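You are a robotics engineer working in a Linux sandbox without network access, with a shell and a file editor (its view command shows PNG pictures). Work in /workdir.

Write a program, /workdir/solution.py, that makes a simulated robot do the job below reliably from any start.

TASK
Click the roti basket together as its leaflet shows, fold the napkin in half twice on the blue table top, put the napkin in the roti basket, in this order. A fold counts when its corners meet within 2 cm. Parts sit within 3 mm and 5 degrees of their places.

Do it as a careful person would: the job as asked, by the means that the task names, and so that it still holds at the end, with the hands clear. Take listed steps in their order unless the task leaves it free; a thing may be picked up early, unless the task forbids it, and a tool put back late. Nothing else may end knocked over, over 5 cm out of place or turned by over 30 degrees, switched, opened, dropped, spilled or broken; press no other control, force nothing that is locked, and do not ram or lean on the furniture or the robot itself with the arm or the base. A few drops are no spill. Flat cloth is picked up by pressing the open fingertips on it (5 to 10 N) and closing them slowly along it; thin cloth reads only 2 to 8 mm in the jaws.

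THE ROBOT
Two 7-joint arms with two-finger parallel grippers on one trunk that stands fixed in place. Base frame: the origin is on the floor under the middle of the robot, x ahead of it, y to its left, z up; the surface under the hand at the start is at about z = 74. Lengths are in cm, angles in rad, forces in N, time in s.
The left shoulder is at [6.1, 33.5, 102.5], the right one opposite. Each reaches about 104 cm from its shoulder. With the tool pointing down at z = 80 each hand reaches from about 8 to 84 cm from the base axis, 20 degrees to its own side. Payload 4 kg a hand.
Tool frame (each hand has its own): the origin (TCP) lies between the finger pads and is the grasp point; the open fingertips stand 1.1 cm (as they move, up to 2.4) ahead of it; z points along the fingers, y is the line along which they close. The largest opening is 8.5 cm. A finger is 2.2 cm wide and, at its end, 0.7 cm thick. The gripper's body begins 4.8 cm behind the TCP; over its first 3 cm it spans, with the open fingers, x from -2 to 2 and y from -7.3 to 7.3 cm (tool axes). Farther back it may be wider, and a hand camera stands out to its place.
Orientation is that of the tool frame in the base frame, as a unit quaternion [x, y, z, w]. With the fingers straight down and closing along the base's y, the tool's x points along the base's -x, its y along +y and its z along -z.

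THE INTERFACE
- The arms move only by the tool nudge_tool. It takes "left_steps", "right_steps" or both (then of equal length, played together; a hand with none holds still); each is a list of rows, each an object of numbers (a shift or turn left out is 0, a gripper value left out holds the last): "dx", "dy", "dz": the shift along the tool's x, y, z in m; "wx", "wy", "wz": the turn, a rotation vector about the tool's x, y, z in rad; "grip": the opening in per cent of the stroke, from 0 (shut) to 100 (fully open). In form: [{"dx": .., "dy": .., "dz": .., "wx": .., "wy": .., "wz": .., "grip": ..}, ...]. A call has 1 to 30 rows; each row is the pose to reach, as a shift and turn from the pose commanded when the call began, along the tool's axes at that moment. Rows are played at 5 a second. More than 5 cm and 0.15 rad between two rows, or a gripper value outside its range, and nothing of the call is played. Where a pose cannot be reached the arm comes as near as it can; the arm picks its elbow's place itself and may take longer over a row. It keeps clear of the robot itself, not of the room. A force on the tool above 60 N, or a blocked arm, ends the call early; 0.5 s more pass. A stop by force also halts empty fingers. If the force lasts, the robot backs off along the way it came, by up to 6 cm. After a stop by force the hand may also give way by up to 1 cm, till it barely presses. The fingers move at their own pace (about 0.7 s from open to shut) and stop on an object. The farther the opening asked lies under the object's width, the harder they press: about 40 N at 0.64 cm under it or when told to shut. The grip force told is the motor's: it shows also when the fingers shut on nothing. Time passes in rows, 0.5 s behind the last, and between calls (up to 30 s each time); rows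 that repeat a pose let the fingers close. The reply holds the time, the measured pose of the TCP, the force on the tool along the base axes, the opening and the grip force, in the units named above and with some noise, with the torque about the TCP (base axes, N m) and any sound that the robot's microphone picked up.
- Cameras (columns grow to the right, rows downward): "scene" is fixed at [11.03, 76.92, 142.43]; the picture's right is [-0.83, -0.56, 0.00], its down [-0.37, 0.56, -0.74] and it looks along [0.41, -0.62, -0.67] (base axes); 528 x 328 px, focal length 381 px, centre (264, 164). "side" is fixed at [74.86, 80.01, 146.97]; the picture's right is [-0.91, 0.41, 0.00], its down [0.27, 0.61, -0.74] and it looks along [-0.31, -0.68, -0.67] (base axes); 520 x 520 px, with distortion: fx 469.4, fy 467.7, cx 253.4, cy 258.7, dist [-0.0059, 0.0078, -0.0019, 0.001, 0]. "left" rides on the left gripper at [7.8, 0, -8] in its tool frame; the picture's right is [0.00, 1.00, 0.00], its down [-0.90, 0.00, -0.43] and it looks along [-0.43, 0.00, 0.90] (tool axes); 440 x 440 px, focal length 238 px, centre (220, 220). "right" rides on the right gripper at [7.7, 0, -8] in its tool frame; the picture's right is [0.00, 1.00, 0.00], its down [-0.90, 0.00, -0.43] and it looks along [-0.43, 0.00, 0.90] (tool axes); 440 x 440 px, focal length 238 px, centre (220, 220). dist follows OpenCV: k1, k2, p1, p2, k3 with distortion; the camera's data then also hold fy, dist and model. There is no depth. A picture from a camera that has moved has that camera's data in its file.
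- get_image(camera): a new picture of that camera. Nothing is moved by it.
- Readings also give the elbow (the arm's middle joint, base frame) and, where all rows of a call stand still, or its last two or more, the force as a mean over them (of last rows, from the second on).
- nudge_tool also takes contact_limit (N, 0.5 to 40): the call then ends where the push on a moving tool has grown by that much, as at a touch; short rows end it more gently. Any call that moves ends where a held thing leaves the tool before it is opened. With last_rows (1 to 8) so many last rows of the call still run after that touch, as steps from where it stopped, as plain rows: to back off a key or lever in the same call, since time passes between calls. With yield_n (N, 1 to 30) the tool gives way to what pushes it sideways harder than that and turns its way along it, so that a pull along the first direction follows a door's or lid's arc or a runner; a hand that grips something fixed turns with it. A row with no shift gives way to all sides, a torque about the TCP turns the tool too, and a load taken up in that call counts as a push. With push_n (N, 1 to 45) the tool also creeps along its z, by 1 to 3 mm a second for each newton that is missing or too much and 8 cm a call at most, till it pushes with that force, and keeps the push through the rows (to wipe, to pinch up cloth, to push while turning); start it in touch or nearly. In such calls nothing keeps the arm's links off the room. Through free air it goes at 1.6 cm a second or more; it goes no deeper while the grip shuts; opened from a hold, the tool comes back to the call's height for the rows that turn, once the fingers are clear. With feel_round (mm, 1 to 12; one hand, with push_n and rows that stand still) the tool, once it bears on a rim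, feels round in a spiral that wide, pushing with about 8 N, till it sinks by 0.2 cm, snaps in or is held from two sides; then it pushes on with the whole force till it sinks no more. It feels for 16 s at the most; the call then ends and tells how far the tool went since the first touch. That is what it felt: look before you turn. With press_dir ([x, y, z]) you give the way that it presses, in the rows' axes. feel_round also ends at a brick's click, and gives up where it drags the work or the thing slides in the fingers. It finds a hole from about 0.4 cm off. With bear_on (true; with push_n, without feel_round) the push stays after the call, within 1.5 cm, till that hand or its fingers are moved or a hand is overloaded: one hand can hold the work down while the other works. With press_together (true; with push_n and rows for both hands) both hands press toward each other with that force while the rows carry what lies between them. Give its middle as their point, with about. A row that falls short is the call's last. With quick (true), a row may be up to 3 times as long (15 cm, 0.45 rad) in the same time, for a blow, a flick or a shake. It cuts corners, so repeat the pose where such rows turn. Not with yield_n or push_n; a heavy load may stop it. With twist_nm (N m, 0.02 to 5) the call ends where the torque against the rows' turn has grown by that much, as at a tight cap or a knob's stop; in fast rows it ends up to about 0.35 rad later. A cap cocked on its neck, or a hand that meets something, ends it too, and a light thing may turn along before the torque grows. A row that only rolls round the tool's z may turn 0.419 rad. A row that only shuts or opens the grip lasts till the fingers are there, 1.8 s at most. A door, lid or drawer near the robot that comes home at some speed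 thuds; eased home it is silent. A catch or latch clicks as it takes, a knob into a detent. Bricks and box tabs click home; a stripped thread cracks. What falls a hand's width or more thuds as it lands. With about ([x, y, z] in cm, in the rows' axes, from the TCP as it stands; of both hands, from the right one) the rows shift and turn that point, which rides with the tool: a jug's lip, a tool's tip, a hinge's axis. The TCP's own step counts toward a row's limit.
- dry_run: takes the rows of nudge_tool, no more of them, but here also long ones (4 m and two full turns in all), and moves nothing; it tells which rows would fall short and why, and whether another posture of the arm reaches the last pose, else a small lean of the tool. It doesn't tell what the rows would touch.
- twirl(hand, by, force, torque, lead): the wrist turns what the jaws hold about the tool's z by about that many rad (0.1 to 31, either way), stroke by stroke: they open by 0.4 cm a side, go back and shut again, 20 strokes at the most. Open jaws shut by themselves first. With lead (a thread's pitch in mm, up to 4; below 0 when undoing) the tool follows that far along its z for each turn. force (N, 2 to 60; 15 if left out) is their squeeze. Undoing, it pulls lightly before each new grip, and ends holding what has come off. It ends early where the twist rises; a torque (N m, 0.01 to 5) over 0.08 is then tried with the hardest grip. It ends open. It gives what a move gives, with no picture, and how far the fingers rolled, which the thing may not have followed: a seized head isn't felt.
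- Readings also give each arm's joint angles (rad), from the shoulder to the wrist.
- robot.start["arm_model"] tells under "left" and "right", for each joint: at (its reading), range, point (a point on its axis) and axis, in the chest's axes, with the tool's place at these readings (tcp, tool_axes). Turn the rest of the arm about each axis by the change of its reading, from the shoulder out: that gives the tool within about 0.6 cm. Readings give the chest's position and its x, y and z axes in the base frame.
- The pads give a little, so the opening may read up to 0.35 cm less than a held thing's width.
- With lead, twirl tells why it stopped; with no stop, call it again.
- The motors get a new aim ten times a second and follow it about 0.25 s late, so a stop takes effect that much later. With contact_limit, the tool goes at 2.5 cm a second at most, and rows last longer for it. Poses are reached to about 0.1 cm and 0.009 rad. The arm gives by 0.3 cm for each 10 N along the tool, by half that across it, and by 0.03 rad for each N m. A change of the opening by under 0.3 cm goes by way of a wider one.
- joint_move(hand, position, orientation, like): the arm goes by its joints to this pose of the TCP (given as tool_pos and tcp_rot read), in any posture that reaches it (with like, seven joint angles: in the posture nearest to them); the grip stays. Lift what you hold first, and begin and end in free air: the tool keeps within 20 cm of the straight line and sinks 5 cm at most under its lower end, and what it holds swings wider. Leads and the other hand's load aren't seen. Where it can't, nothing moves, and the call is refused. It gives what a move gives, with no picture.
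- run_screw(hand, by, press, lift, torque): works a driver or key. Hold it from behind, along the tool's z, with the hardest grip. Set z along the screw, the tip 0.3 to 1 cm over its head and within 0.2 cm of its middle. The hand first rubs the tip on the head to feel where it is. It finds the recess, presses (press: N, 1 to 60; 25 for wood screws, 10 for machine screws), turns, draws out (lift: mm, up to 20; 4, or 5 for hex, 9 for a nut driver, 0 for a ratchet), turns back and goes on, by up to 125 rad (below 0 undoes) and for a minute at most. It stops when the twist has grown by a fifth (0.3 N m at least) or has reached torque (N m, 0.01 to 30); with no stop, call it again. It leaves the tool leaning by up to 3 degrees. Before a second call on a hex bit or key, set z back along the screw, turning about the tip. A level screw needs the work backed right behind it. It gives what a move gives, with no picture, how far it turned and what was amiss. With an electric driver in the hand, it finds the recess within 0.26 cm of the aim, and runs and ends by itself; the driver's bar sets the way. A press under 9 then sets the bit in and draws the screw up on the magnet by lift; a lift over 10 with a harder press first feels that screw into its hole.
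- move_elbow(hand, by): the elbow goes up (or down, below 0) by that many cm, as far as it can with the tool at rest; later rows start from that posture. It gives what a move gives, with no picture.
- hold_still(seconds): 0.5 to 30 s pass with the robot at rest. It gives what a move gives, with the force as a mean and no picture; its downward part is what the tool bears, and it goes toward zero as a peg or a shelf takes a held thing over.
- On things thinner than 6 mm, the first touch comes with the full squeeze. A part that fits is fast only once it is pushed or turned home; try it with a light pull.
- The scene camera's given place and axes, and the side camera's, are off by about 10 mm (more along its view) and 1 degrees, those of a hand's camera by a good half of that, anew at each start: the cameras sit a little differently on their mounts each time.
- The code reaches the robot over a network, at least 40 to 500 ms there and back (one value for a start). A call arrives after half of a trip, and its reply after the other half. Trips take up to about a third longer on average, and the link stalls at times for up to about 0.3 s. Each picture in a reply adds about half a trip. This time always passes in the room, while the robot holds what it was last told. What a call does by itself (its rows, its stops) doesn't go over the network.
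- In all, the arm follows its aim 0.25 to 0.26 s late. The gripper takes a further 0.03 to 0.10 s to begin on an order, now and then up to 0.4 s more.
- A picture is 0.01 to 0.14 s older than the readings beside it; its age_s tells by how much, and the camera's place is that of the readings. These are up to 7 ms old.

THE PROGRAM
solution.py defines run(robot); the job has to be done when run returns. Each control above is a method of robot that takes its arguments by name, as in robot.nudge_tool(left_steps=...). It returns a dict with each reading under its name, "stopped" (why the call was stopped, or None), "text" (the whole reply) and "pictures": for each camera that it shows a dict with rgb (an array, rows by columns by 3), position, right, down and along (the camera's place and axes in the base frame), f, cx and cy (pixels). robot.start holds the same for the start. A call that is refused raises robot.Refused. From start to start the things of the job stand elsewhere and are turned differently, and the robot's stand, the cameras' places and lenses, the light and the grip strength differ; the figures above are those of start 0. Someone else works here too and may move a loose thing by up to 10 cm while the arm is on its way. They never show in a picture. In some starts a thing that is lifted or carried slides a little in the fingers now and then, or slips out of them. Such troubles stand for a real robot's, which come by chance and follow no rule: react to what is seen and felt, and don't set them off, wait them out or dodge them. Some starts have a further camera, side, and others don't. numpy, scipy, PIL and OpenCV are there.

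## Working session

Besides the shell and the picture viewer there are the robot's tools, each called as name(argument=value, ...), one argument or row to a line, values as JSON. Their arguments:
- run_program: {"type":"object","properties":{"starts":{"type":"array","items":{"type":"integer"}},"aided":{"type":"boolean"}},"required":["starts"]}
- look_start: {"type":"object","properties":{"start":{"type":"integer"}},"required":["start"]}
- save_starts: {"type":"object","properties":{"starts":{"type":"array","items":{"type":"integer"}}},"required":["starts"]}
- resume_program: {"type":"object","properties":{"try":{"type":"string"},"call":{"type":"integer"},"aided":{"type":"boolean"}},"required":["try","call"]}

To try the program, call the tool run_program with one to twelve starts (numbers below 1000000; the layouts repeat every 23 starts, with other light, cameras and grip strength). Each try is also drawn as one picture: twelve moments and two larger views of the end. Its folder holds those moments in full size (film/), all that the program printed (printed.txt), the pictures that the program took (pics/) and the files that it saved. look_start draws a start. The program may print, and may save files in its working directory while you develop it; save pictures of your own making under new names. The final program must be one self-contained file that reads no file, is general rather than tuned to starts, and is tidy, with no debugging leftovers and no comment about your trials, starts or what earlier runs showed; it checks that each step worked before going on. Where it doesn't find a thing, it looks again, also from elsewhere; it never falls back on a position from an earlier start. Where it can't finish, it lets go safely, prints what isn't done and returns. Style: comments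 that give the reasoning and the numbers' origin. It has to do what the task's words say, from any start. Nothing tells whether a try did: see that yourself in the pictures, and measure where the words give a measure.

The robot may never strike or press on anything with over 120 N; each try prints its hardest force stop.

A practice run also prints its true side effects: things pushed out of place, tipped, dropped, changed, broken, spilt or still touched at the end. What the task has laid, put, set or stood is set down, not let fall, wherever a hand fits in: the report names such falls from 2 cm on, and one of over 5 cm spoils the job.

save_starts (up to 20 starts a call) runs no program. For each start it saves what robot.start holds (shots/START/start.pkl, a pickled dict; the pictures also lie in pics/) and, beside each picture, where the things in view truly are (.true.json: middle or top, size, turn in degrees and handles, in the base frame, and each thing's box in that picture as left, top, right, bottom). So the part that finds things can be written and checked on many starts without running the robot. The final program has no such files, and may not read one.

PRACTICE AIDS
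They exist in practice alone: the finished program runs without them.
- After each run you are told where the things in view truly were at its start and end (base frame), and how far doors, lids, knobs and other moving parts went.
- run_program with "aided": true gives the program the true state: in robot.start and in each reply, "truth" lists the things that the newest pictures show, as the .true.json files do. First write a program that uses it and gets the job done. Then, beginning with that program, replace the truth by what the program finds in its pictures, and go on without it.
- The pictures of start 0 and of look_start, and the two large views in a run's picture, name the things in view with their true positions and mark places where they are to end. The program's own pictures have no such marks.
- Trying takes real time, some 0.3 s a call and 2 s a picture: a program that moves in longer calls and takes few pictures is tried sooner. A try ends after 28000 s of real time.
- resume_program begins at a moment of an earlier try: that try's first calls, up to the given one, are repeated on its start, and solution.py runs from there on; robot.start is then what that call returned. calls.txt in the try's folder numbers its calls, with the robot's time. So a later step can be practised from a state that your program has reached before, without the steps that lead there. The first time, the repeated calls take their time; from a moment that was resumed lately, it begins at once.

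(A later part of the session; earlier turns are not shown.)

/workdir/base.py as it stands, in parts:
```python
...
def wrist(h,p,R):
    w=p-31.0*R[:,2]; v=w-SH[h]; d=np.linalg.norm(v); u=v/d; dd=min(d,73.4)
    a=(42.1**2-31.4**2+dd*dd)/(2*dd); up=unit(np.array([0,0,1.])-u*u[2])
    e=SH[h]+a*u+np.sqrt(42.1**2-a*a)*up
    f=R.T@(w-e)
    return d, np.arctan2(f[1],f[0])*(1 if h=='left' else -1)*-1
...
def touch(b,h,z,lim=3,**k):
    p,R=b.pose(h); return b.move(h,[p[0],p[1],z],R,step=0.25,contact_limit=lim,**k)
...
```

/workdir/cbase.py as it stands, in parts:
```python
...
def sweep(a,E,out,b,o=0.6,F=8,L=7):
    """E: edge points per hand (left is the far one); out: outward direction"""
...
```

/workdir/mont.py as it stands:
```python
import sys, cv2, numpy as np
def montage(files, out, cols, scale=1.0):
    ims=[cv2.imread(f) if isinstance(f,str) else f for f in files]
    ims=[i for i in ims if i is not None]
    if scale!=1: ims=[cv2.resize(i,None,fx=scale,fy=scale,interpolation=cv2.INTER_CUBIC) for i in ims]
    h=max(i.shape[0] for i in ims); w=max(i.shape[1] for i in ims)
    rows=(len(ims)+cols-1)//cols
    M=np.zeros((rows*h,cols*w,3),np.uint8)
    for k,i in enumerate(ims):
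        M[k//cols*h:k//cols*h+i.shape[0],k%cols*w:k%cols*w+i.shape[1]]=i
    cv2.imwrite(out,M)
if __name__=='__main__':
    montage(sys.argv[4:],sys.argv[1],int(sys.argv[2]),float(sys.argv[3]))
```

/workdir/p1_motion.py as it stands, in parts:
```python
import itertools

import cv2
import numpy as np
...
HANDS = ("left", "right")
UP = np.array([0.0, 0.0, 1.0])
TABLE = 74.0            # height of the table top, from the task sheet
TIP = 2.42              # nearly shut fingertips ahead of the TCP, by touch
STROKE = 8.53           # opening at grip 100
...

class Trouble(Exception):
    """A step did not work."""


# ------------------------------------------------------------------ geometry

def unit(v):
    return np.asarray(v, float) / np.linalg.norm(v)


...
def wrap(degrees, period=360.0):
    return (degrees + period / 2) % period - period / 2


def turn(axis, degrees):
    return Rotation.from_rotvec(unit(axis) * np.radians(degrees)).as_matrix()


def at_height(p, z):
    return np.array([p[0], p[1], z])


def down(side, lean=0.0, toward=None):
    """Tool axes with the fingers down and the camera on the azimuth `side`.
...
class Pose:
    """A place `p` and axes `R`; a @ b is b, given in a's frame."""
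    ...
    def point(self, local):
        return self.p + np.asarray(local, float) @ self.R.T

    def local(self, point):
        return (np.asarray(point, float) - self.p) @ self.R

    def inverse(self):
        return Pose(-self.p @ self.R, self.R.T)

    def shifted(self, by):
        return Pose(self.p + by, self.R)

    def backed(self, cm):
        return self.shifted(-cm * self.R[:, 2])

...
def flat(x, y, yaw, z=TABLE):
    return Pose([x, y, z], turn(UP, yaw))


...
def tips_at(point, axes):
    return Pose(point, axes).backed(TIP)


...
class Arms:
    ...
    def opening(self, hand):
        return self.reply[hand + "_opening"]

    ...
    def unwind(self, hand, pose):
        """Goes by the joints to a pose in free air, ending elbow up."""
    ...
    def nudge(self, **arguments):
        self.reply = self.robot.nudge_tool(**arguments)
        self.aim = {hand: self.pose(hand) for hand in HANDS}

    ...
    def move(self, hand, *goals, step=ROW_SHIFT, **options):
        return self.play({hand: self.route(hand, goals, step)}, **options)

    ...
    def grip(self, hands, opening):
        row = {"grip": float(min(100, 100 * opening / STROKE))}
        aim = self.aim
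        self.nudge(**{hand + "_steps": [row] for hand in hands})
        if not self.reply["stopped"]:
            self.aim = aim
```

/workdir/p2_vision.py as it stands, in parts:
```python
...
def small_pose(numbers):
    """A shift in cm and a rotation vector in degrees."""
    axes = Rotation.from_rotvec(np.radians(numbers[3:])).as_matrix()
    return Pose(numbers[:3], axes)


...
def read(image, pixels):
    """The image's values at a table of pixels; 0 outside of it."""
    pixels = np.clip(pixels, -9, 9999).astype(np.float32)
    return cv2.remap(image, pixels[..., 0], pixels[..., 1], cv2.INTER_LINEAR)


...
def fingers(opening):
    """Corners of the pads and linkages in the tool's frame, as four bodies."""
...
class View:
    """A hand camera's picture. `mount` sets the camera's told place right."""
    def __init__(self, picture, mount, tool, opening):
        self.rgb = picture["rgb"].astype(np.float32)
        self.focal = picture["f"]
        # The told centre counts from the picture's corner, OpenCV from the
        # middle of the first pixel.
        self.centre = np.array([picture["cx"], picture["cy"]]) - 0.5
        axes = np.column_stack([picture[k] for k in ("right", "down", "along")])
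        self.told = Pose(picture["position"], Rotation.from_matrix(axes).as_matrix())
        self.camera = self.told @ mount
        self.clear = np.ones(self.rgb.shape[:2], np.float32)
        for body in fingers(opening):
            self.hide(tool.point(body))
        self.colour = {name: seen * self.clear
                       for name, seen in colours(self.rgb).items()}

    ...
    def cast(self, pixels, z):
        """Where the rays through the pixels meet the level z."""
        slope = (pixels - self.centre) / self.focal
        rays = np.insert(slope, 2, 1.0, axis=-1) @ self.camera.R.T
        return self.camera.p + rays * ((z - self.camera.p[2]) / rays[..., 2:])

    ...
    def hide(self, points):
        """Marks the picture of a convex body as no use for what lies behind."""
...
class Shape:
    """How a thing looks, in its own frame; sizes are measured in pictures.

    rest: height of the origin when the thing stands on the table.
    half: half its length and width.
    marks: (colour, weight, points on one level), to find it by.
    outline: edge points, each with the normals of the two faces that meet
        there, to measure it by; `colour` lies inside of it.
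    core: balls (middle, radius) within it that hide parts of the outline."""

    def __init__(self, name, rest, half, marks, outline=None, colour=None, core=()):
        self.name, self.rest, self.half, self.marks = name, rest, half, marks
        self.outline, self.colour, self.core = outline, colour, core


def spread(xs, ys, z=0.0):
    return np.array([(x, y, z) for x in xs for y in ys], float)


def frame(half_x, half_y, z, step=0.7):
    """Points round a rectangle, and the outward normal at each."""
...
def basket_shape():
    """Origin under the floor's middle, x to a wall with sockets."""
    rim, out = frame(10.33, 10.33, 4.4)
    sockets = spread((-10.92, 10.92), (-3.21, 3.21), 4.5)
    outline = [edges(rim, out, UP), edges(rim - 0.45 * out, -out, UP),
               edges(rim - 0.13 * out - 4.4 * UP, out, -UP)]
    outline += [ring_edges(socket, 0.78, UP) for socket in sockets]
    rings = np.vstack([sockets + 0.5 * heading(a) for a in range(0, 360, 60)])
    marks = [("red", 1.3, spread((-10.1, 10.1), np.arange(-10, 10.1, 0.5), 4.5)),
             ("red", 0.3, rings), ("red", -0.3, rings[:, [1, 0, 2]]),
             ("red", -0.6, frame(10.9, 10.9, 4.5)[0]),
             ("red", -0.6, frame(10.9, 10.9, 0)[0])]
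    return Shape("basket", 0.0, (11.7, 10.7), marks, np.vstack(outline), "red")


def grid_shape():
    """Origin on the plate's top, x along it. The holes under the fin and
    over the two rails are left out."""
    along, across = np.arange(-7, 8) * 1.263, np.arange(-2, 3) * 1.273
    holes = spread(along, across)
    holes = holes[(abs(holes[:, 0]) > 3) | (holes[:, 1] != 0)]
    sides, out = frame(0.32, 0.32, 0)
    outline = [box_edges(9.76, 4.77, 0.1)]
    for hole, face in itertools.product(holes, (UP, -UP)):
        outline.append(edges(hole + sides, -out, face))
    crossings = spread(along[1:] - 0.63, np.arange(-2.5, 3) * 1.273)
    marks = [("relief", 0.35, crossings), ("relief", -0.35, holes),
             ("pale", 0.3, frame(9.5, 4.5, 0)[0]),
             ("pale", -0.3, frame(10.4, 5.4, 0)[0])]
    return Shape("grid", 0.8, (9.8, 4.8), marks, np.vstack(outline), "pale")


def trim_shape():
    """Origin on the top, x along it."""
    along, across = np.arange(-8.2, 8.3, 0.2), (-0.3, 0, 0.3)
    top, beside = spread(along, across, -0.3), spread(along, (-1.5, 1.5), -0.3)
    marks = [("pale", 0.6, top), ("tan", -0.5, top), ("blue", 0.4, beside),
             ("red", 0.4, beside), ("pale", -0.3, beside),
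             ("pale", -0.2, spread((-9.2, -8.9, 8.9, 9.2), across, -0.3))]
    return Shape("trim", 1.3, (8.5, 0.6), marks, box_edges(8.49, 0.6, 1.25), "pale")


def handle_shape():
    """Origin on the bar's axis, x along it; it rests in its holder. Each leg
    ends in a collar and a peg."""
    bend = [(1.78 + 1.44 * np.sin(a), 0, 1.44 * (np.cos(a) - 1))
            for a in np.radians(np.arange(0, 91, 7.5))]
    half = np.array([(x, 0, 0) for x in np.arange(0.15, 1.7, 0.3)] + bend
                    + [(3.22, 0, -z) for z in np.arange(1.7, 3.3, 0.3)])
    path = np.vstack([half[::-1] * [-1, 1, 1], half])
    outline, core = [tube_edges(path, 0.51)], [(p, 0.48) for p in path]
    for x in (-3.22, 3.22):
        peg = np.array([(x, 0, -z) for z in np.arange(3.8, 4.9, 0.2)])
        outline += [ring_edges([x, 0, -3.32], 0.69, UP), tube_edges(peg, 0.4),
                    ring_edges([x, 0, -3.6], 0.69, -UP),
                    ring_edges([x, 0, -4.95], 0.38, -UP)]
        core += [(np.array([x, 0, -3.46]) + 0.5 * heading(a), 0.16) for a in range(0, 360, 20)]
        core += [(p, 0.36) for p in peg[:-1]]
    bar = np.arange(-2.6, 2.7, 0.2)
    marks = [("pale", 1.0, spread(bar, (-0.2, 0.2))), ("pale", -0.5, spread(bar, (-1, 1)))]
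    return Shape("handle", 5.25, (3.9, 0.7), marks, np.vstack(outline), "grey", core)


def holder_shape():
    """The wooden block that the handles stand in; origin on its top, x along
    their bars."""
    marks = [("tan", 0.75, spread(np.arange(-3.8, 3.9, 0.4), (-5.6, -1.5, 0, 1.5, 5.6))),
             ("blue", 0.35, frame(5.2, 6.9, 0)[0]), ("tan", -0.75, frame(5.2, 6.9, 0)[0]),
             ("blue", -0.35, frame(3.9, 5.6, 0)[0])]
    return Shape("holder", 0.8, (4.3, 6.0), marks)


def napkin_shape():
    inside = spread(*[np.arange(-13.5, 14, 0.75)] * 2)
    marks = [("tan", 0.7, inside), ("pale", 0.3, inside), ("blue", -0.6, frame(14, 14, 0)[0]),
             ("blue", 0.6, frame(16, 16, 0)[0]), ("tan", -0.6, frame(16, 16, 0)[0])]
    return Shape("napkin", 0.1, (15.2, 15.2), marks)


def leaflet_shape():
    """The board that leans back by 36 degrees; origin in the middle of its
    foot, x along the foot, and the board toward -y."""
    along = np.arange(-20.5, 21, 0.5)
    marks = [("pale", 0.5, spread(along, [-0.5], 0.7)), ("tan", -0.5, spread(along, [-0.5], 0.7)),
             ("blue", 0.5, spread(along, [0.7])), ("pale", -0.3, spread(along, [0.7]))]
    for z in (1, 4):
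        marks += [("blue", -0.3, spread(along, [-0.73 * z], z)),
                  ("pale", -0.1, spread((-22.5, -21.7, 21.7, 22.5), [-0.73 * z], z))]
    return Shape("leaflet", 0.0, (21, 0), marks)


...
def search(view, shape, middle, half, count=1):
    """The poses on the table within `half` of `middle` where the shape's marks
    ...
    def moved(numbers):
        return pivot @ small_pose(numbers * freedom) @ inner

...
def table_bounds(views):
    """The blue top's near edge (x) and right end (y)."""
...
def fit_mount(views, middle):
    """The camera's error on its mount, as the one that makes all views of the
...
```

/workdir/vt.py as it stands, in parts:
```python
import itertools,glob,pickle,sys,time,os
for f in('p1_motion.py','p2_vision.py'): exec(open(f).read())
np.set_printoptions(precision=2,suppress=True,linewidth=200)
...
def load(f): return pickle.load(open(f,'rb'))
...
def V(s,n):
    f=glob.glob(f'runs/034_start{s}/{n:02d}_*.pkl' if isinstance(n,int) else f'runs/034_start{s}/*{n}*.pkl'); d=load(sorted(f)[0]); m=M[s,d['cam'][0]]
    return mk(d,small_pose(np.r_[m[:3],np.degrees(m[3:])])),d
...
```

```bash
cd /workdir && python - <<'E'
s=open('p2_vision.py').read()
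s=s.replace('''    rest: height of the origin when the thing stands on the table.
    half: half its length and width.
    marks: (colour, weight, points on one level), to find it by.
''','''    rest: height of the origin when the thing stands on the table.
    size: half its length, half its width, and its top over the origin.
    sure: the least score and support (see search and fit) of a true sight.
    marks: (colour, weight, points on one level), to find it by.
''')
s=s.replace('''    def __init__(self, name, rest, half, marks, outline=None, colour=None, core=()):
        self.name, self.rest, self.half, self.marks = name, rest, half, marks
        self.outline, self.colour, self.core = outline, colour, core
''','''    def __init__(self, name, rest, size, sure, marks, outline=None, colour=None, core=()):
        self.name, self.rest, self.sure, self.marks = name, rest, sure, marks
        self.half, self.top = size[:2], size[2]
        self.outline, self.colour, self.core = outline, colour, core
        self.box = np.array(list(itertools.product(
            (-size[0], size[0]), (-size[1], size[1]), (-rest, self.top))))
''')
s=s.replace('Shape("basket", 0.0, (11.7, 10.7), marks','Shape("basket", 0.0, (11.7, 10.7, 4.8), (0.55, 0.4), marks')
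s=s.replace('Shape("grid", 0.8, (9.8, 4.8), marks','Shape("grid", 0.8, (9.8, 4.8, 0.9), (0.6, 0.2), marks')
s=s.replace('Shape("trim", 1.3, (8.5, 0.6), marks,','Shape("trim", 1.3, (8.5, 0.6, 0), (0.75, 0.7), marks,')
s=s.replace('Shape("handle", 5.25, (3.9, 0.7), marks','Shape("handle", 5.25, (3.9, 0.7, 0.5), (0, 0.4), marks')
s=s.replace('Shape("holder", 0.8, (4.3, 6.0), marks','Shape("holder", 0.8, (4.3, 6.0, 0), (0.7, 0), marks')
s=s.replace('Shape("napkin", 0.1, (15.2, 15.2), marks','Shape("napkin", 0.1, (15.2, 15.2, 0), (0.5, 0), marks')
s=s.replace('Shape("leaflet", 0.0, (21, 0), marks','Shape("leaflet", 0.0, (21, 0, 26.5), (0.55, 0), marks')
s=s.replace('''        self.clear = np.ones(self.rgb.shape[:2], np.float32)
        for body''','''        self.tool = tool
        self.clear = np.ones(self.rgb.shape[:2], np.float32)
        for body''')
open('p2_vision.py','w').write(s)
E
cat > t6.py <<'E'
exec(open('vt.py').read())
ims=[]
for s in (1,9,18,2,7,13):
    for n in (1,2):
        v,d=V(s,n); ims.append(v.rgb[...,::-1].astype(np.uint8))
montage(ims,'a.png',4,0.9)
E
python t6.py; cat runs/034_start1/log.txt | head -5; python - <<'E'
import json,glob
for s in range(23):
    for f in glob.glob(f'/workdir/shots/{s}/pics/*.true.json'):
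        t=[t for t in json.load(open(f))['things'] if 'leaflet' in t['name']]
        if t: print(s,t[0]); break
E
```

```text
cal l 20.1 [61.51, -9.04, 99.42] F [-0.2, 0.1, 0.7] op 8.53 0.1 q [ 0.64  0.89 -0.26  0.7   0.39  1.4  -0.83]  []
cal l 23.4 [60.31, -5.78, 87.71] F [-0.5, 0.6, -0.5] op 8.53 0.1 q [ 0.07  1.02 -0.87  1.16  0.42  0.93  0.84]  []
cal l 25.8 [61.73, -7.22, 85.78] F [0.6, -0.1, 0.3] op 8.53 0.1 q [ 0.52  1.15 -0.43  0.59  0.39  1.46 -0.05]  []
cal l 28.2 [63.82, 4.37, 85.31] F [0.0, 0.4, 0.3] op 8.53 0.1 q [ 0.31  1.13 -0.35  0.64  0.18  1.52 -0.86]  []
cal l 30.7 [60.26, -6.59, 87.56] F [0.5, 0.3, -1.2] op 8.53 0.1 q [ 0.61  1.03 -0.05  0.72  0.04  1.39 -2.22]  []
0 {'name': 'roti basket leaflet', 'centre': [86.2, 4.4, 87.3], 'size': [42.0, 19.3, 26.5], 'yaw': -90.0, 'tilt': 0, 'foot_top_z': [74.0, 100.5], 'box': [-14, 172, 121, 420]}
4 {'name': 'roti basket leaflet', 'centre': [86.1, -7.0, 87.3], 'size': [42.0, 19.3, 26.5], 'yaw': -94.0, 'tilt': 0, 'foot_top_z': [74.0, 100.5], 'box': [100, 162, 223, 291]}
5 {'name': 'roti basket leaflet', 'centre': [83.1, 13.9, 87.3], 'size': [42.0, 19.3, 26.5], 'yaw': -92.0, 'tilt': 0, 'foot_top_z': [74.0, 100.5], 'box': [52, 139, 177, 325]}
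8 {'name': 'roti basket leaflet', 'centre': [87.4, -4.2, 87.3], 'size': [42.0, 19.3, 26.5], 'yaw': -87.0, 'tilt': 0, 'foot_top_z': [74.0, 100.5], 'box': [87, 174, 229, 305]}
10 {'name': 'roti basket leaflet', 'centre': [76.1, -2.8, 87.3], 'size': [42.0, 19.3, 26.5], 'yaw': -90.0, 'tilt': 0, 'foot_top_z': [74.0, 100.5], 'box': [135, 160, 248, 280]}
11 {'name': 'roti basket leaflet', 'centre': [89.7, -9.7, 87.3], 'size': [42.0, 19.3, 26.5], 'yaw': -95.0, 'tilt': 0, 'foot_top_z': [74.0, 100.5], 'box': [304, 75, 454, 260]}
12 {'name': 'roti basket leaflet', 'centre': [83.7, -14.1, 87.3], 'size': [42.0, 19.3, 26.5], 'yaw': -101.0, 'tilt': 0, 'foot_top_z': [74.0, 100.5], 'box': [56, 66, 266, 233]}
18 {'name': 'roti basket leaflet', 'centre': [80.6, -5.7, 87.3], 'size': [42.0, 19.3, 26.5], 'yaw': -87.0, 'tilt': 0, 'foot_top_z': [74.0, 100.5], 'box': [11, 28, 205, 245]}
19 {'name': 'roti basket leaflet', 'centre': [85.8, -3.3, 87.3], 'size': [42.0, 19.3, 26.5], 'yaw': -96.0, 'tilt': 0, 'foot_top_z': [74.0, 100.5], 'box': [-14, 72, 194, 289]}
20 {'name': 'roti basket leaflet', 'centre': [81.3, 2.7, 87.3], 'size': [42.0, 19.3, 26.5], 'yaw': -86.0, 'tilt': 0, 'foot_top_z': [74.0, 100.5], 'box': [-14, 265, 194, 510]}
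21 {'name': 'roti basket leaflet', 'centre': [77.5, -2.1, 87.3], 'size': [42.0, 19.3, 26.5], 'yaw': -84.0, 'tilt': 0, 'foot_top_z': [74.0, 100.5], 'box': [112, 163, 217, 297]}
22 {'name': 'roti basket leaflet', 'centre': [91.2, -1.8, 87.3], 'size': [42.0, 19.3, 26.5], 'yaw': -87.0, 'tilt': 0, 'foot_top_z': [74.0, 100.5], 'box': [29, 34, 233, 245]}
```

View /workdir/a.png

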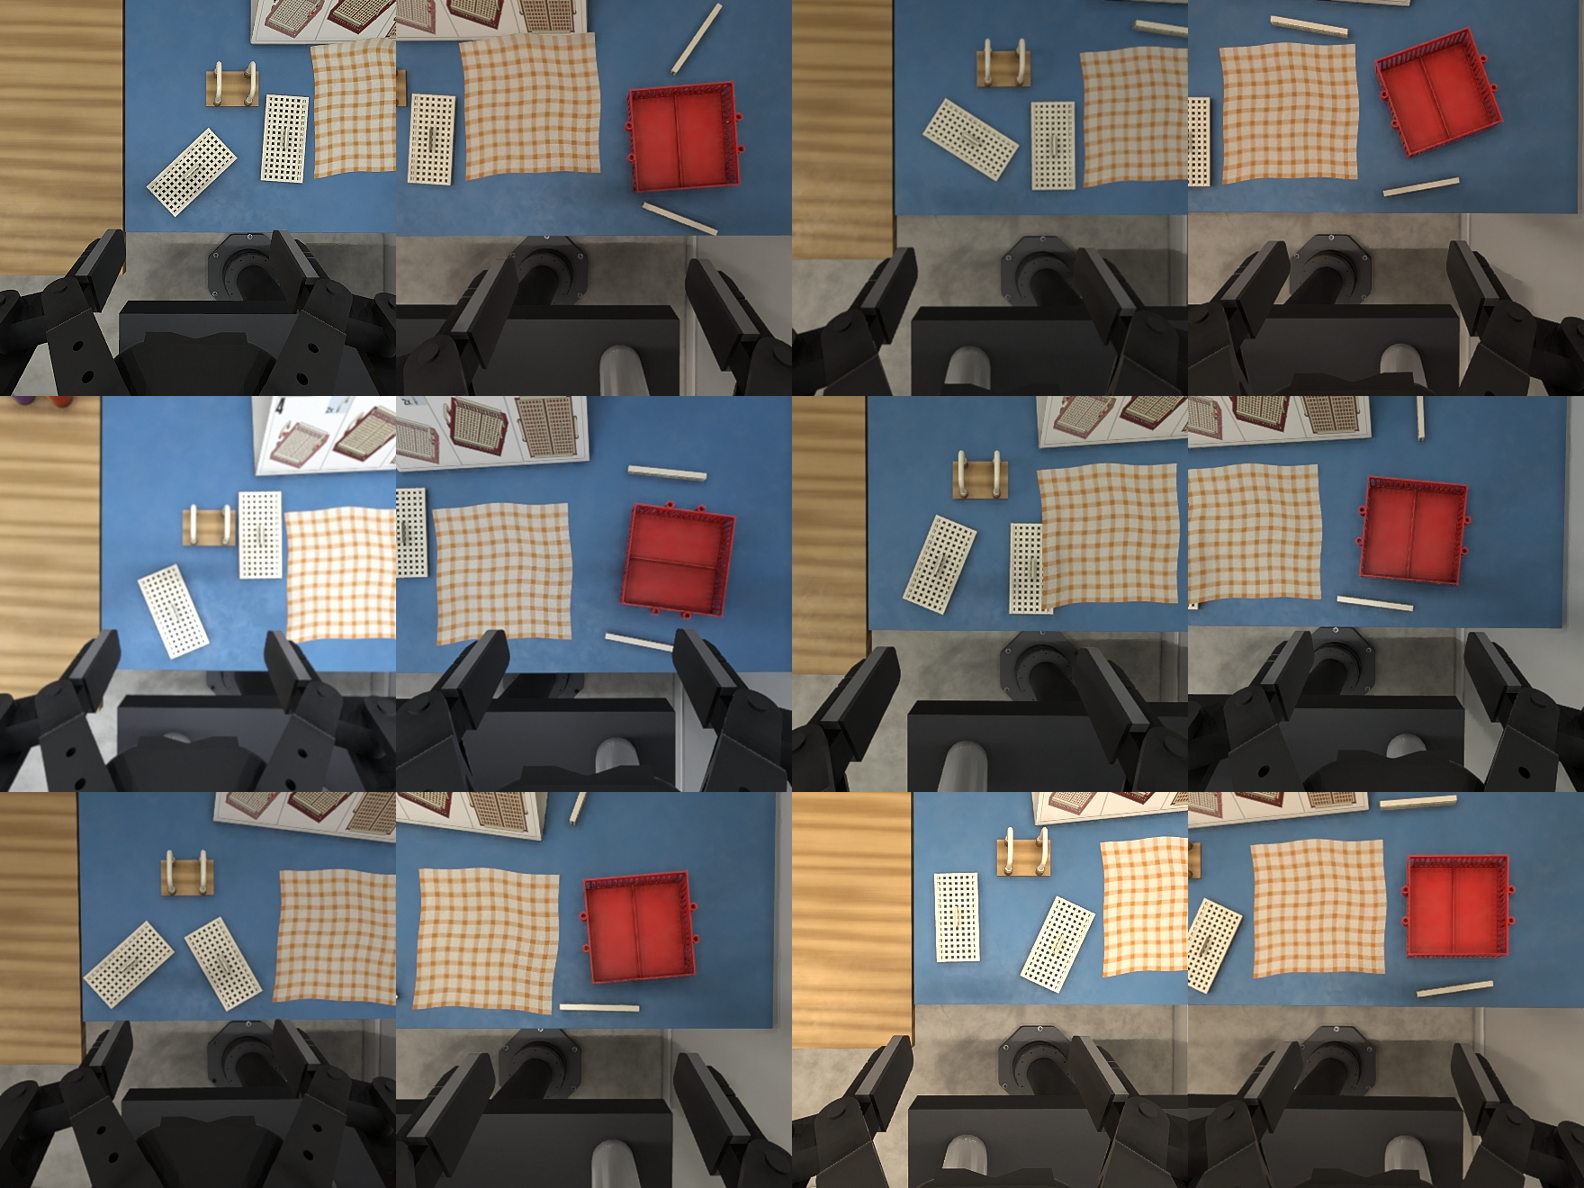

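```bash
cd /workdir && cat >> p1_motion.py <<'E'

    def go(self, hand, *goals, **options):
        """A move through free air, which has to succeed."""
        if not self.move(hand, *goals, **options):
            self.fail(hand)

    def fail(self, hand):
        why = self.reply["stopped"] or "the pose is out of reach"
        if "left the tool" in why:
            raise Mishap("it slipped out of the fingers")
        raise Trouble(f"the {hand} hand did not get there: {why}")

    def travel(self, hand, goal, grip=None):
        """To a pose by way of the air above the things. Backing along a
        leaning tool, unlike rising, takes the wrist toward the shoulder."""
        def raised(pose):
            return pose.backed(max(0, (pose.p[2] - CRUISE) / pose.R[2, 2]))

        if self.move(hand, raised(self.pose(hand)), raised(goal), goal, grip=grip):
            return
        if not self.reply["stopped"]:
            # The arm has drifted into a posture that doesn't reach the goal.
            self.go(hand, raised(self.pose(hand)))
            self.unwind(hand, raised(goal).backed(5))
            return self.go(hand, goal, grip=grip)
        self.fail(hand)

    def heard(self, sound):
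        return any("heard" in line and sound in line
                   for line in self.reply["text"].splitlines())
E
python - <<'E'
s=open('/workdir/p1_motion.py').read()
s=s.replace('''

class Trouble(Exception):
    """A step did not work."""
''','''CRUISE = 91.0           # the open fingers then clear the basket's handles


class Trouble(Exception):
    """A step did not work."""


class Mishap(Trouble):
    """A thing is not where it was thought to be; a new look may mend that."""
''')
s=s.replace("import itertools\n","import itertools\nfrom collections import namedtuple\n")
open('/workdir/p1_motion.py','w').write(s)
E
cat > p3_scene.py <<'E'


# --------------------------------------------------------------------- scene

# How far a thing that stands on the table may be off its presumed pose.
STANDING = np.array([1, 1, 0.02, 0.05, 0.05, 5])

# Places to look from: hand, x from the table's near edge, y from the robot's
# middle, height, and the tool's heading and lean. A lean of 25 degrees points
# the camera straight down.
LOOKOUTS = [("right", 9, -28, 112, 0, 32), ("left", 9, 22, 112, 0, 32),
            ("right", -2, -36, 108, 0, 24), ("left", -2, 36, 108, 0, 24),
            ("right", 24, -38, 102, -10, 35), ("left", 18, 40, 102, 10, 32),
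            ("right", 18, -12, 104, 10, 32), ("right", 10, -46, 102, -20, 28)]


def aligned(pose, like):
    """Basket and parts look the same after half a turn."""
    return pose @ flat(0, 0, 180, 0) if pose.R[:, 0] @ like.R[:, 0] < 0 else pose


def distance(a, b):
    return np.linalg.norm((a.p - b.p)[:2])


def overlap(shape, pose, other_shape, other_pose, margin=0.0):
    """The area that two things share on the table, the first one widened."""
    ends = [((*p.p[:2],), (*(2 * (np.array(s.half) + m)),), p.yaw)
            for s, p, m in ((shape, pose, margin), (other_shape, other_pose, 0))]
    return cv2.intersectConvexConvex(*map(cv2.boxPoints, ends))[0]


def gripper(opening):
    """Points on the fingers, and on the camera and the box opposite it."""
    backs, gap = np.arange(0, 11.0), opening / 2
    widths = np.interp(backs, (0, 3.7, 4.9, 8.6), (gap + 0.7, gap + 1.2, gap + 3.2, 6.6))
    sides = [spread((-1.2, 1.2), (-y, y), TIP - back) for back, y in zip(backs, widths)]
    housing = [spread((-5.9, 0, 5, 10.1), (-4.5, 0, 4.5), -back) for back in (7.5, 13)]
    return np.vstack(sides + housing)


class Scene:
    """Where the things are, as last seen."""

    def __init__(self, arms):
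        self.arms = arms
        self.mount = dict.fromkeys(HANDS, small_pose(np.zeros(6)))
        self.near_edge = self.right_end = None
        self.loose = {shape: [] for shape in
                      (BASKET, GRID, TRIM, HANDLE, HOLDER, NAPKIN, LEAFLET)}
        self.seated = []    # (shape, pose in the basket's frame)

    @property
    def basket(self):
        return self.loose[BASKET][0]

    def look(self, hand):
        picture = self.arms.robot.get_image(camera=hand)["pictures"][hand]
        return View(picture, self.mount[hand], self.arms.pose(hand), self.arms.opening(hand))

    def park(self, hand):
        """Beside the trunk, clear of the other hand's work and of the room's
        wall, which is just past the table's right end."""
        rest = Pose([27, 46, 100], down(50))
        if hand == "right":
            rest = Pose([25, max(self.right_end + 17, -50), 100], down(0))
        if np.linalg.norm(self.arms.pose(hand).p - rest.p) > 2:
            self.arms.travel(hand, rest, grip=STROKE)

    def clear_way_for(self, hand):
        self.park(HANDS[1 - HANDS.index(hand)])

    def sightings(self, view, shape, middle, half):
        """Poses of loose things of this shape in the view, with their scores."""
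        found = []
        for score, pose in search(view, shape, middle, half, count=3):
            support = 0.0
            if score >= shape.sure[0] and shape.outline is not None:
                pose, support = fit(view, shape, pose, STANDING)
            if (score >= shape.sure[0] and support >= shape.sure[1]
                    and self.on_table(view, shape, pose)):
                found.append((score + support, pose))
        return found

    def on_table(self, view, shape, pose):
        """What is in the basket or printed on the leaflet is no loose thing."""
        x, y, _ = pose.p
        if not (0 < x - self.near_edge < 68 and 0 < y - self.right_end < 125):
            return False
        sight = pose.p + np.outer(np.linspace(0, 1, 40), view.camera.p - pose.p)
        skip = [s for s in self.loose if s is shape or s not in (BASKET, LEAFLET)]
        return self.clearance(sight, skip) > 0

    def survey(self, wanted):
        """Looks from one place after another till it has found as many things
        of each shape as `wanted` says."""
        found = {shape: [] for shape in wanted}
        for number, (hand, x, y, z, side, lean) in enumerate(LOOKOUTS):
            self.clear_way_for(hand)
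            y = max(y, self.right_end + 16)
            self.arms.travel(hand, Pose([self.near_edge + x, y, z], down(side, lean)), STROKE)
            view = self.look(hand)
            middle = view.cast(view.centre - (0, 50), TABLE)
            for shape, count in wanted.items():
                found[shape] += self.sightings(view, shape, middle, 38)
                poses = []
                for _, pose in sorted(found[shape], key=lambda f: -f[0]):
                    if all(overlap(shape, pose, shape, other, 0.5) < 3 for other in poses):
                        poses.append(pose)
                if poses:
                    self.loose[shape] = poses[:count]
                    found[shape] = [f for f in found[shape] if f[1] in poses]
            # A leaflet that the first looks miss is far from the work.
            missing = [shape.name for shape, count in wanted.items()
                       if len(found[shape]) < count and (shape is not LEAFLET or number < 1)]
            if not missing:
                return
        raise Trouble("not found: " + ", ".join(missing))

    def first_look(self):
        """Finds the table and the napkin, calibrates both hand cameras on the
        napkin, and then finds all other things."""
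        for hand, y in zip(HANDS, (28, -28)):
            self.arms.unwind(hand, Pose([40, y, 112], down(0, 25)))
        self.near_edge, self.right_end = table_bounds([self.look(hand) for hand in HANDS])
        self.survey({NAPKIN: 1})
        for hand in HANDS:
            self.calibrate(hand)
        self.survey({LEAFLET: 1, BASKET: 1, NAPKIN: 1, HOLDER: 1, GRID: 2, TRIM: 2})
        self.loose[HANDLE] = [self.loose[HOLDER][0] @ flat(0, y, 0, HANDLE.rest - HOLDER.rest)
                              for y in (-3.5, 3.5)]

    def calibrate(self, hand):
        arms, own = self.arms, 1 if hand == "left" else -1
        self.clear_way_for(hand)
        for shift in (0, -4):
            middle, views = self.loose[NAPKIN][0].p, []
            for side, lean, away in ((0, 15, 36), (-90, 25, 24), (-40, 0, 22),
                                     (20, -10, 22), (90, 0, 24)):
                # The camera sits at (7.7, 0, -8) and looks along (-0.43, 0, 0.9).
                axes = down(own * side, lean)
                back = axes @ (np.array([7.7, 0, -8]) + away * np.array([-0.43, 0, 0.9]))
                options = [Pose(middle - back + (shift - 3, own * y, 0), axes)
                           for y in range(4, 17, 3)]
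                goal = min(options, key=lambda pose: max(arms.strain(hand, pose), 0.8))
                (arms.go if views else arms.travel)(hand, goal, grip=STROKE)
                views.append(self.look(hand))
            mount = fit_mount(views, middle)
            if mount:
                self.mount[hand] = mount
                return
            self.survey({NAPKIN: 1})
        raise Trouble(f"the {hand} hand's camera could not be calibrated")

    def locate(self, view, shape, expected):
        """Finds a loose thing anew, up to 11 cm from where it was last seen."""
        others = [pose for pose in self.loose[shape] if pose is not expected]
        pose, support = fit(view, shape, expected, STANDING)
        if support < 0.6:
            found = [(score, pose) for score, pose in self.sightings(view, shape, expected.p, 11)
                     if all(distance(pose, other) > 3 for other in others)]
            if not found:
                raise Mishap(f"a {shape.name} is not where it was")
            pose = aligned(max(found, key=lambda f: f[0])[1], expected)
        self.loose[shape] = [pose] + others
        return pose

    def measure_basket(self, view, hidden=()):
        """Fits the basket to those of its edges that no part covers."""
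        for shape, pose in [*hidden, *((s, self.basket @ seat) for s, seat in self.seated)]:
            if shape is not GRID or pose.p[2] > TABLE + 1.5:
                view.hide(pose.point(shape.box))
        return self.locate(view, BASKET, self.basket)

    def things(self):
        for shape, poses in self.loose.items():
            yield from ((shape, pose) for pose in poses)
        yield from ((shape, self.basket @ seat) for shape, seat in self.seated)

    def clearance(self, points, skip=()):
        """The least gap from the points to the room's wall and to the things,
        but for the shapes and poses in `skip`."""
        gap = points[:, 1].min() - self.right_end
        for shape, pose in self.things():
            if shape is NAPKIN or shape in skip or pose in skip:
                continue
            x, y, z = pose.local(points).T
            across = 0.81 * y + 0.59 * z if shape is LEAFLET else abs(y) - shape.half[1]
            gap = min(gap, np.max([abs(x) - shape.half[0], across, z - shape.top], 0).min())
        return gap
E
cat > p4_basket.py <<'E'


# ------------------------------------------------------------------ assembly

# How a part is handled; lengths are measured in pictures and by touch.
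# seats: its places in the basket's frame.
# tips: where the fingertips hold it, over its origin.
# width: what the opening then reads; gape: the opening on the way to it.
# entry: how far over its seat it first can touch the basket.
# carry: the height at which it passes over all that is on the table by then.
# pitches, rolls: leans of the tool along and across it that still hold it well.
Part = namedtuple("Part", "shape seats tips width gape entry carry pitches rolls")

# In the leaflet's order. A grid is held by its fin and only laid in; trims
# and handles snap in.
GRIDS = Part(GRID, [flat(x, 0, 90, 1.2) for x in (-5.05, 5.05)],
             0.2, 0.4, 2.4, 4.1, 81.8, (0, -12, 12), (0,))
TRIMS = Part(TRIM, [flat(0, y, 0, 5.0) for y in (-10.13, 10.13)],
             -1.05, 1.2, 2.8, 1.0, 82.0, (0, -10, 10, 20, 30), (0, -10, 10, -20, 20))
HANDLES = Part(HANDLE, [flat(x, 0, 90, 8.1) for x in (-10.9, 10.9)],
               -1.1, 1.0, 2.8, 1.4, 88.5, (0, -15, 15, -25, 25, -35, 35),
               (0, -15, 15, -25, 25, -35, 35))

# take, hold: the tool in the part's frame as it comes to it and as it holds it.
# goal: the part's pose in the base frame; seat: None for a stop on the table.
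Plan = namedtuple("Plan", "cost hand take hold goal seat")
AWKWARD = 4.0   # a plan that costs more is at the end of reach or touches a thing


def grasps(part):
    """The ways to hold a part, as (cost, take, hold)."""
    for side, pitch, roll in itertools.product((0, 180), part.pitches, part.rolls):
        rolled, cost = turn([1, 0, 0], roll), abs(pitch) / 40 + abs(roll) / 40
        if part is HANDLES:
            hold = Pose([0, 0, 0], rolled @ down(side, pitch)).backed(TIP + part.tips)
            yield cost, hold, hold
            continue
        # A leaning finger's corner is lower than the middle of its tip.
        hold = tips_at((part.tips + 1.1 * abs(np.sin(np.radians(pitch)))) * UP, down(side, pitch))
        # Rolled fingers tip a trim over its lower edge as they close.
        foot = flat(0, 0, 0, -part.shape.rest)
        take = foot @ Pose([0, 0, 0], rolled) @ foot.inverse() @ hold
        yield cost, take if roll else hold, hold


class Assembly:
    """Puts the basket together."""

    def __init__(self, scene):
        self.scene, self.arms = scene, scene.arms

    # Planning

    def effort(self, hand, poses, points=None, skip=()):
        """The cost of having the hand at these poses; `points` on the tool
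        have to be clear of the things at the first."""
        strain = max(self.arms.strain(hand, pose) for pose in poses)
        cost = strain ** 2 + 20 * max(0, strain - 0.85)
        if points is not None and cost < 3 * AWKWARD:
            cost += 5 * max(0, 0.7 - self.scene.clearance(poses[0].point(points), skip))
        return cost

    def swing(self, hand, hold, start, goal, step=3.5):
        """Tool poses that carry a thing level from start to goal. Of the two
        ways round it takes the one that is easier on the wrist."""
        short, ways = wrap(goal.yaw - start.yaw), []
        for angle in (short, short - np.copysign(360, short)):
            count = int(max(distance(start, goal) / step, abs(angle) / (2 * step))) + 1
            poses = [Pose(start.p + f * (goal.p - start.p), turn(UP, f * angle) @ start.R) @ hold
                     for f in np.arange(1, count + 1) / count]
            ways.append((self.effort(hand, poses) + abs(angle) / 600, poses))
        return min(ways, key=lambda way: way[0])

    def takes(self, part, pose):
        """Plans that end with the part in the hand."""
        body, plans = gripper(part.gape), []
        for hand, (cost, take, hold) in itertools.product(HANDS, grasps(part)):
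            tool = pose @ take
            lifted = tool.shifted((part.carry - pose.p[2]) * UP)
            cost += self.effort(hand, [tool, lifted], body, (pose, HOLDER))
            plans.append(Plan(cost, hand, take, hold, None, None))
        return sorted(plans, key=lambda plan: plan.cost)

    def extend(self, part, pose, plans, seat):
        """The best of the plans, led on to a seat."""
        basket, body, options = self.scene.basket, gripper(part.gape), []
        for plan, flip in itertools.product(plans, (0, 180)):
            if plan.take is plan.hold:
                goal = basket @ seat @ flat(0, 0, flip, 0)
                tool = goal @ plan.hold
                poses = [tool, tool.shifted((part.carry - goal.p[2]) * UP),
                         tool.shifted(self.aside(part, goal))]
                cost = self.effort(plan.hand, poses, body[body[:, 2] < -4], (pose,))
                options.append(plan._replace(cost=plan.cost + cost, goal=goal, seat=seat))
        options.sort(key=lambda plan: plan.cost)
        return min((plan._replace(cost=plan.cost + self.swing(
            plan.hand, plan.hold, pose, plan.goal, 12)[0] / 2) for plan in options[:8]),
            key=lambda plan: plan.cost)

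    def stopover(self, part, pose, seats):
        """A plan to a free spot from which the part can be put in directly."""
        scene, shape = self.scene, part.shape
        upright = part._replace(pitches=(0,), rolls=(0,))
        first = [plan for plan in self.takes(part, pose) if plan.cost < 3 * AWKWARD][:4]
        spots = []
        for x, y, yaw in itertools.product(range(4, 45, 2), range(-54, 40, 2), range(0, 180, 30)):
            spot = flat(scene.near_edge + x, y, yaw, TABLE + shape.rest)
            corners = spot.point(shape.box)
            if corners[:, 0].min() < scene.near_edge + 2.5 or distance(spot, pose) > 45:
                continue
            # A trim is taken too low to be set on the cloth; a grid is not.
            cloth = overlap(shape, spot, NAPKIN, scene.loose[NAPKIN][0], 1)
            if cloth and part is TRIMS or any(
                    overlap(shape, spot, other, at, 3 if part is TRIMS else 1)
                    for other, at in scene.things() if other is not NAPKIN and at is not pose):
                continue
            reach = min(self.effort("right", [spot @ hold]) for *_, hold in grasps(upright))
            spots.append((reach + (cloth > 0) + cloth / 200 + distance(spot, pose) / 60,
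                          spot.shifted(0.15 * (cloth > 0) * UP)))
        plans = []
        for cost, spot in sorted(spots, key=lambda s: s[0])[:25]:
            second = self.takes(upright, spot)
            cost += min(self.extend(part, spot, second, seat).cost for seat in seats)
            for plan, flip in itertools.product(first, (0, 180)):
                goal = spot @ flat(0, 0, flip, 0)
                more = self.effort(plan.hand, [goal @ plan.hold], gripper(part.gape), (pose,))
                more += self.swing(plan.hand, plan.hold, pose, goal, 12)[0] / 2
                plans.append(plan._replace(cost=plan.cost + cost + more, goal=goal))
        return min(plans, key=lambda plan: plan.cost, default=None)

    def choose(self, part, seats):
        """The next part and its plan. The one nearest to the basket goes first,
        as it is most in the way, to a seat that leaves the other a good one."""
        poses = sorted(self.scene.loose[part.shape], key=lambda p: distance(p, self.scene.basket))
        table = []
        for pose in poses:
            takes = self.takes(part, pose)
            table.append([self.extend(part, pose, takes, seat) for seat in seats])
        order = min(itertools.permutations(range(len(seats))), key=lambda order: sum(
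            min(row[k].cost, np.inf if part is HANDLES else 2 * AWKWARD)
            for row, k in zip(table, order)))
        plan = table[0][order[0]]
        if plan.cost > AWKWARD and part is not HANDLES:
            stop = self.stopover(part, poses[0], seats)
            if stop and stop.cost < plan.cost + AWKWARD / 2:
                plan = stop
        return poses[0], plan

    # Handling

    def approach(self, hand, shape, pose, take, gape):
        """Brings the open fingers round a thing, looking twice on the way.
        Returns its pose, or None if it has been moved and needs a new plan."""
        arms, scene = self.arms, self.scene
        scene.clear_way_for(hand)
        arms.travel(hand, (pose @ take).backed(8), STROKE)
        for backs, leeway in (((4, 2.2), 3), ((1.8,), 0.6)):
            view = scene.look(hand)
            seen = scene.measure_basket(view) if shape is BASKET else scene.locate(view, shape, pose)
            if distance(seen, pose) > leeway or abs(wrap(seen.yaw - pose.yaw)) > 5 * leeway:
                return None
            pose = seen
            arms.go(hand, *((pose @ take).backed(back) for back in backs), grip=gape)
        arms.move(hand, pose @ take, step=0.3, contact_limit=3)
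        return pose

    def pick(self, part, pose, plan):
        """Returns the part's pose in the camera's frame, or None if it has
        been moved."""
        arms, scene, hand = self.arms, self.scene, plan.hand
        pose = self.approach(hand, part.shape, pose, plan.take, part.gape)
        if pose is None:
            return None
        if plan.take is not plan.hold:
            # The lower of two rolled fingers meets the table first, and it
            # rises as they close.
            arms.grip([hand], part.width + 0.5)
            arms.move(hand, pose @ plan.take, step=0.2, contact_limit=2)
        if arms.reply["stopped"]:
            arms.go(hand, arms.pose(hand).shifted(0.1 * UP))
        arms.grip([hand], 0)
        if abs(arms.opening(hand) - part.width) > 0.22:
            raise Mishap(f"the fingers missed a {part.shape.name}")
        view = scene.look(hand)
        if plan.take is plan.hold:
            pose = fit(view, part.shape, pose, [0.3, 0.3, 0.02, 2 * (part is HANDLES) + 0.05, 0.05, 3])[0]
        else:
            pose = arms.pose(hand) @ plan.hold.inverse()
        scene.loose[part.shape].pop(0)
        return view.camera.inverse() @ pose

    def carry(self, part, plan, goal):
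        """Lifts the held part and takes it over the things to above the goal."""
        arms, scene, hand = self.arms, self.scene, plan.hand
        tool = arms.pose(hand)
        start = tool @ plan.hold.inverse()
        way = [tool.shifted(2 * UP)]
        napkin = scene.loose[NAPKIN][0]
        if part is GRIDS and overlap(GRID, start, NAPKIN, napkin, 0.5):
            # The napkin's edge may lie on the grid: draw the grid from under it.
            way.append(way[0].shifted([0, 4 * np.sign(napkin.local(start.p) @ napkin.R[1]), 0]))
        arms.go(hand, *way, step=0.5)
        lifted = way[-1].shifted((part.carry - start.p[2] - 2) * UP)
        # It turns only where it has room in front of the leaflet.
        x, y, _ = (lifted @ plan.hold.inverse()).p
        start = flat(min(x, scene.near_edge + 33), y, start.yaw, part.carry)
        goal = Pose(at_height(goal.p, part.carry), goal.R)
        arms.go(hand, lifted, start @ plan.hold, *self.swing(hand, plan.hold, start, goal)[1],
                step=3.5)

    def set_down(self, part, plan):
        arms, hand = self.arms, plan.hand
        self.carry(part, plan, plan.goal)
        tool = plan.goal @ plan.hold
        arms.go(hand, tool.shifted(1.2 * UP), step=2)
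        arms.move(hand, tool.shifted(0.05 * UP), step=0.2, contact_limit=2)
        self.scene.loose[part.shape].append(plan.goal)
        self.let_go(hand, part.gape)

    def let_go(self, hand, gape):
        self.arms.grip([hand], gape)
        self.arms.go(hand, self.arms.pose(hand).backed(4.5), step=1.5)

    def aside(self, part, goal):
        """From a seat to where the camera sees the held part against the plain
        table. A grid's holes show against anything."""
        out = unit(at_height(goal.p - self.scene.basket.p, 0))
        return (0 if part is GRIDS else 4) * out + (part.entry + 0.7) * UP

    def measure_held(self, hand, part, held):
        """The part's pose in the camera's frame. It may have slid along the
        pads, so the fit also starts from some way off."""
        view = self.scene.look(hand)
        pose, axes = view.camera @ held, view.tool.R
        roll = 2.0 if part is HANDLES else 0.3
        best, support = fit(view, part.shape, pose, [0.05, 0.03, 0.05, roll, 0.5, 0.3], axes, (4, 2))
        support += 0.1
        for x, z in ((0, 0), (-0.7, 0), (0.7, 0), (0, -0.6), (0, 0.6)):
            start = pose.shifted(axes @ [x, 0, z])
            slid, more = fit(view, part.shape, start, [0.5, 0.03, 0.5, 2 * roll, 5, 0.5], axes)
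            if more > support:
                best, support = slid, more
        return view.camera.inverse() @ best

    def aim(self, hand, part, held, seat):
        """The tool's pose that seats the held part. Part and basket are taken
        in the same picture, so errors of the arm and the camera drop out."""
        view = self.scene.look(hand)
        pose = view.camera @ held
        goal = aligned(self.scene.measure_basket(view, [(part.shape, pose)]) @ seat, pose)
        return goal @ pose.inverse() @ view.tool

    def insert(self, part, plan, held):
        """A part that is in line goes in with no force. One that is stopped on
        the way is never pushed, as it would jump out of the fingers."""
        arms, scene, hand = self.arms, self.scene, plan.hand
        self.carry(part, plan, plan.goal.shifted(self.aside(part, plan.goal)))
        tool, over = plan.goal @ plan.hold, (part.entry + 0.6) * UP
        for _ in range(5):
            arms.go(hand, tool.shifted(self.aside(part, plan.goal)), step=2)
            held = self.measure_held(hand, part, held)
            # A grid is as long as the rim is wide inside, and the rim overhangs
            # its seat: it passes the rim nearer to the middle.
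            inward = 0.5 * (part is GRIDS) * unit(at_height(scene.basket.p - plan.goal.p, 0))
            for _ in range(3):
                arms.go(hand, tool.shifted(over + inward), step=2)
                before, tool = tool, self.aim(hand, part, held, plan.seat)
                if np.linalg.norm(tool.p - before.p) < 0.3:
                    break
            way = [tool.shifted(over + inward - 0.2 * UP)]
            if part is GRIDS:
                way += [tool.shifted(1.5 * UP + inward), tool.shifted(1.2 * UP)]
            arms.move(hand, *way, tool.shifted(-0.1 * UP), step=0.2, contact_limit=3)
            if self.seat(hand, part, tool):
                scene.seated.append((part.shape, plan.seat))
                return self.let_go(hand, part.gape)
            arms.go(hand, arms.pose(hand).shifted(0.3 * UP + inward),
                    tool.shifted(over + inward), step=0.4)
        raise Trouble(f"a {part.shape.name} does not go into its place")

    def seat(self, hand, part, tool):
        """Whether the part is home; presses one that has to snap."""
        arms = self.arms
        if "left the tool" in (arms.reply["stopped"] or ""):
            arms.fail(hand)
        short = arms.pose(hand).p[2] - tool.p[2]
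        if part is GRIDS:
            return short < 0.15
        for force in (8, 14):
            if arms.heard("snap") or short > 0.4:
                break
            arms.nudge(**{hand + "_steps": [{}] * 8}, push_n=force,
                       press_dir=(-UP @ tool.R).tolist())
        return arms.heard("snap")

    def install(self, part):
        """Brings both parts of a kind to their seats."""
        scene = self.scene
        for _ in range(10):
            taken = [seat for _, seat in scene.seated]
            seats = [seat for seat in part.seats if seat not in taken]
            if not seats:
                return
            pose, plan = self.choose(part, seats)
            try:
                held = self.pick(part, pose, plan)
                if held and plan.seat:
                    self.insert(part, plan, held)
                elif held:
                    self.set_down(part, plan)
            except Mishap as mishap:
                print(f"{mishap}; looking again")
                self.let_go(plan.hand, part.gape)
                scene.survey({BASKET: 1, part.shape: len(seats)})
        raise Trouble(f"the {part.shape.name}s could not be put in")

    def move_basket(self, goal):
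        """The right hand takes the basket by the middle of a wall with sockets,
        0.5 cm over the grids, and carries it just clear of the table."""
        arms, scene, hand = self.arms, self.scene, "right"
        for _ in range(4):
            options = []
            for wall, side, lean, flip in itertools.product(
                    (-10.1, 10.1), (90, -90), (0, 12, -12), (0, 180)):
                hold, end = tips_at([wall, 0, 1.7 + abs(lean) / 50], down(side, lean)), goal @ flat(0, 0, flip, 0)
                cost = self.effort(hand, [scene.basket @ hold], gripper(3.2), (BASKET, GRID, TRIM))
                cost += self.swing(hand, hold, scene.basket, end, 12)[0] + abs(lean) / 20
                options.append((cost, hold, end))
            _, hold, end = min(options, key=lambda option: option[0])
            start = self.approach(hand, BASKET, scene.basket, hold, 3.2)
            if start:
                break
        arms.grip([hand], 0)
        # It turns 3 cm farther from the napkin, which its corners would sweep.
        wide = end.shifted([0, -3, 1.4])
        away = Pose([start.p[0], min(start.p[1], wide.p[1]), wide.p[2]], start.R)
        arms.go(hand, start.shifted(1.4 * UP) @ hold, step=0.4)
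        arms.go(hand, away @ hold, *self.swing(hand, hold, away, wide, 2)[1],
                end.shifted(1.4 * UP) @ hold, step=2)
        arms.move(hand, end @ hold, step=0.3, contact_limit=6)
        scene.loose[BASKET] = [end]
        self.let_go(hand, 3.2)
        arms.go(hand, (end @ hold).backed(9), grip=STROKE)
        scene.measure_basket(scene.look(hand))
E
```

```text
(no output)
```

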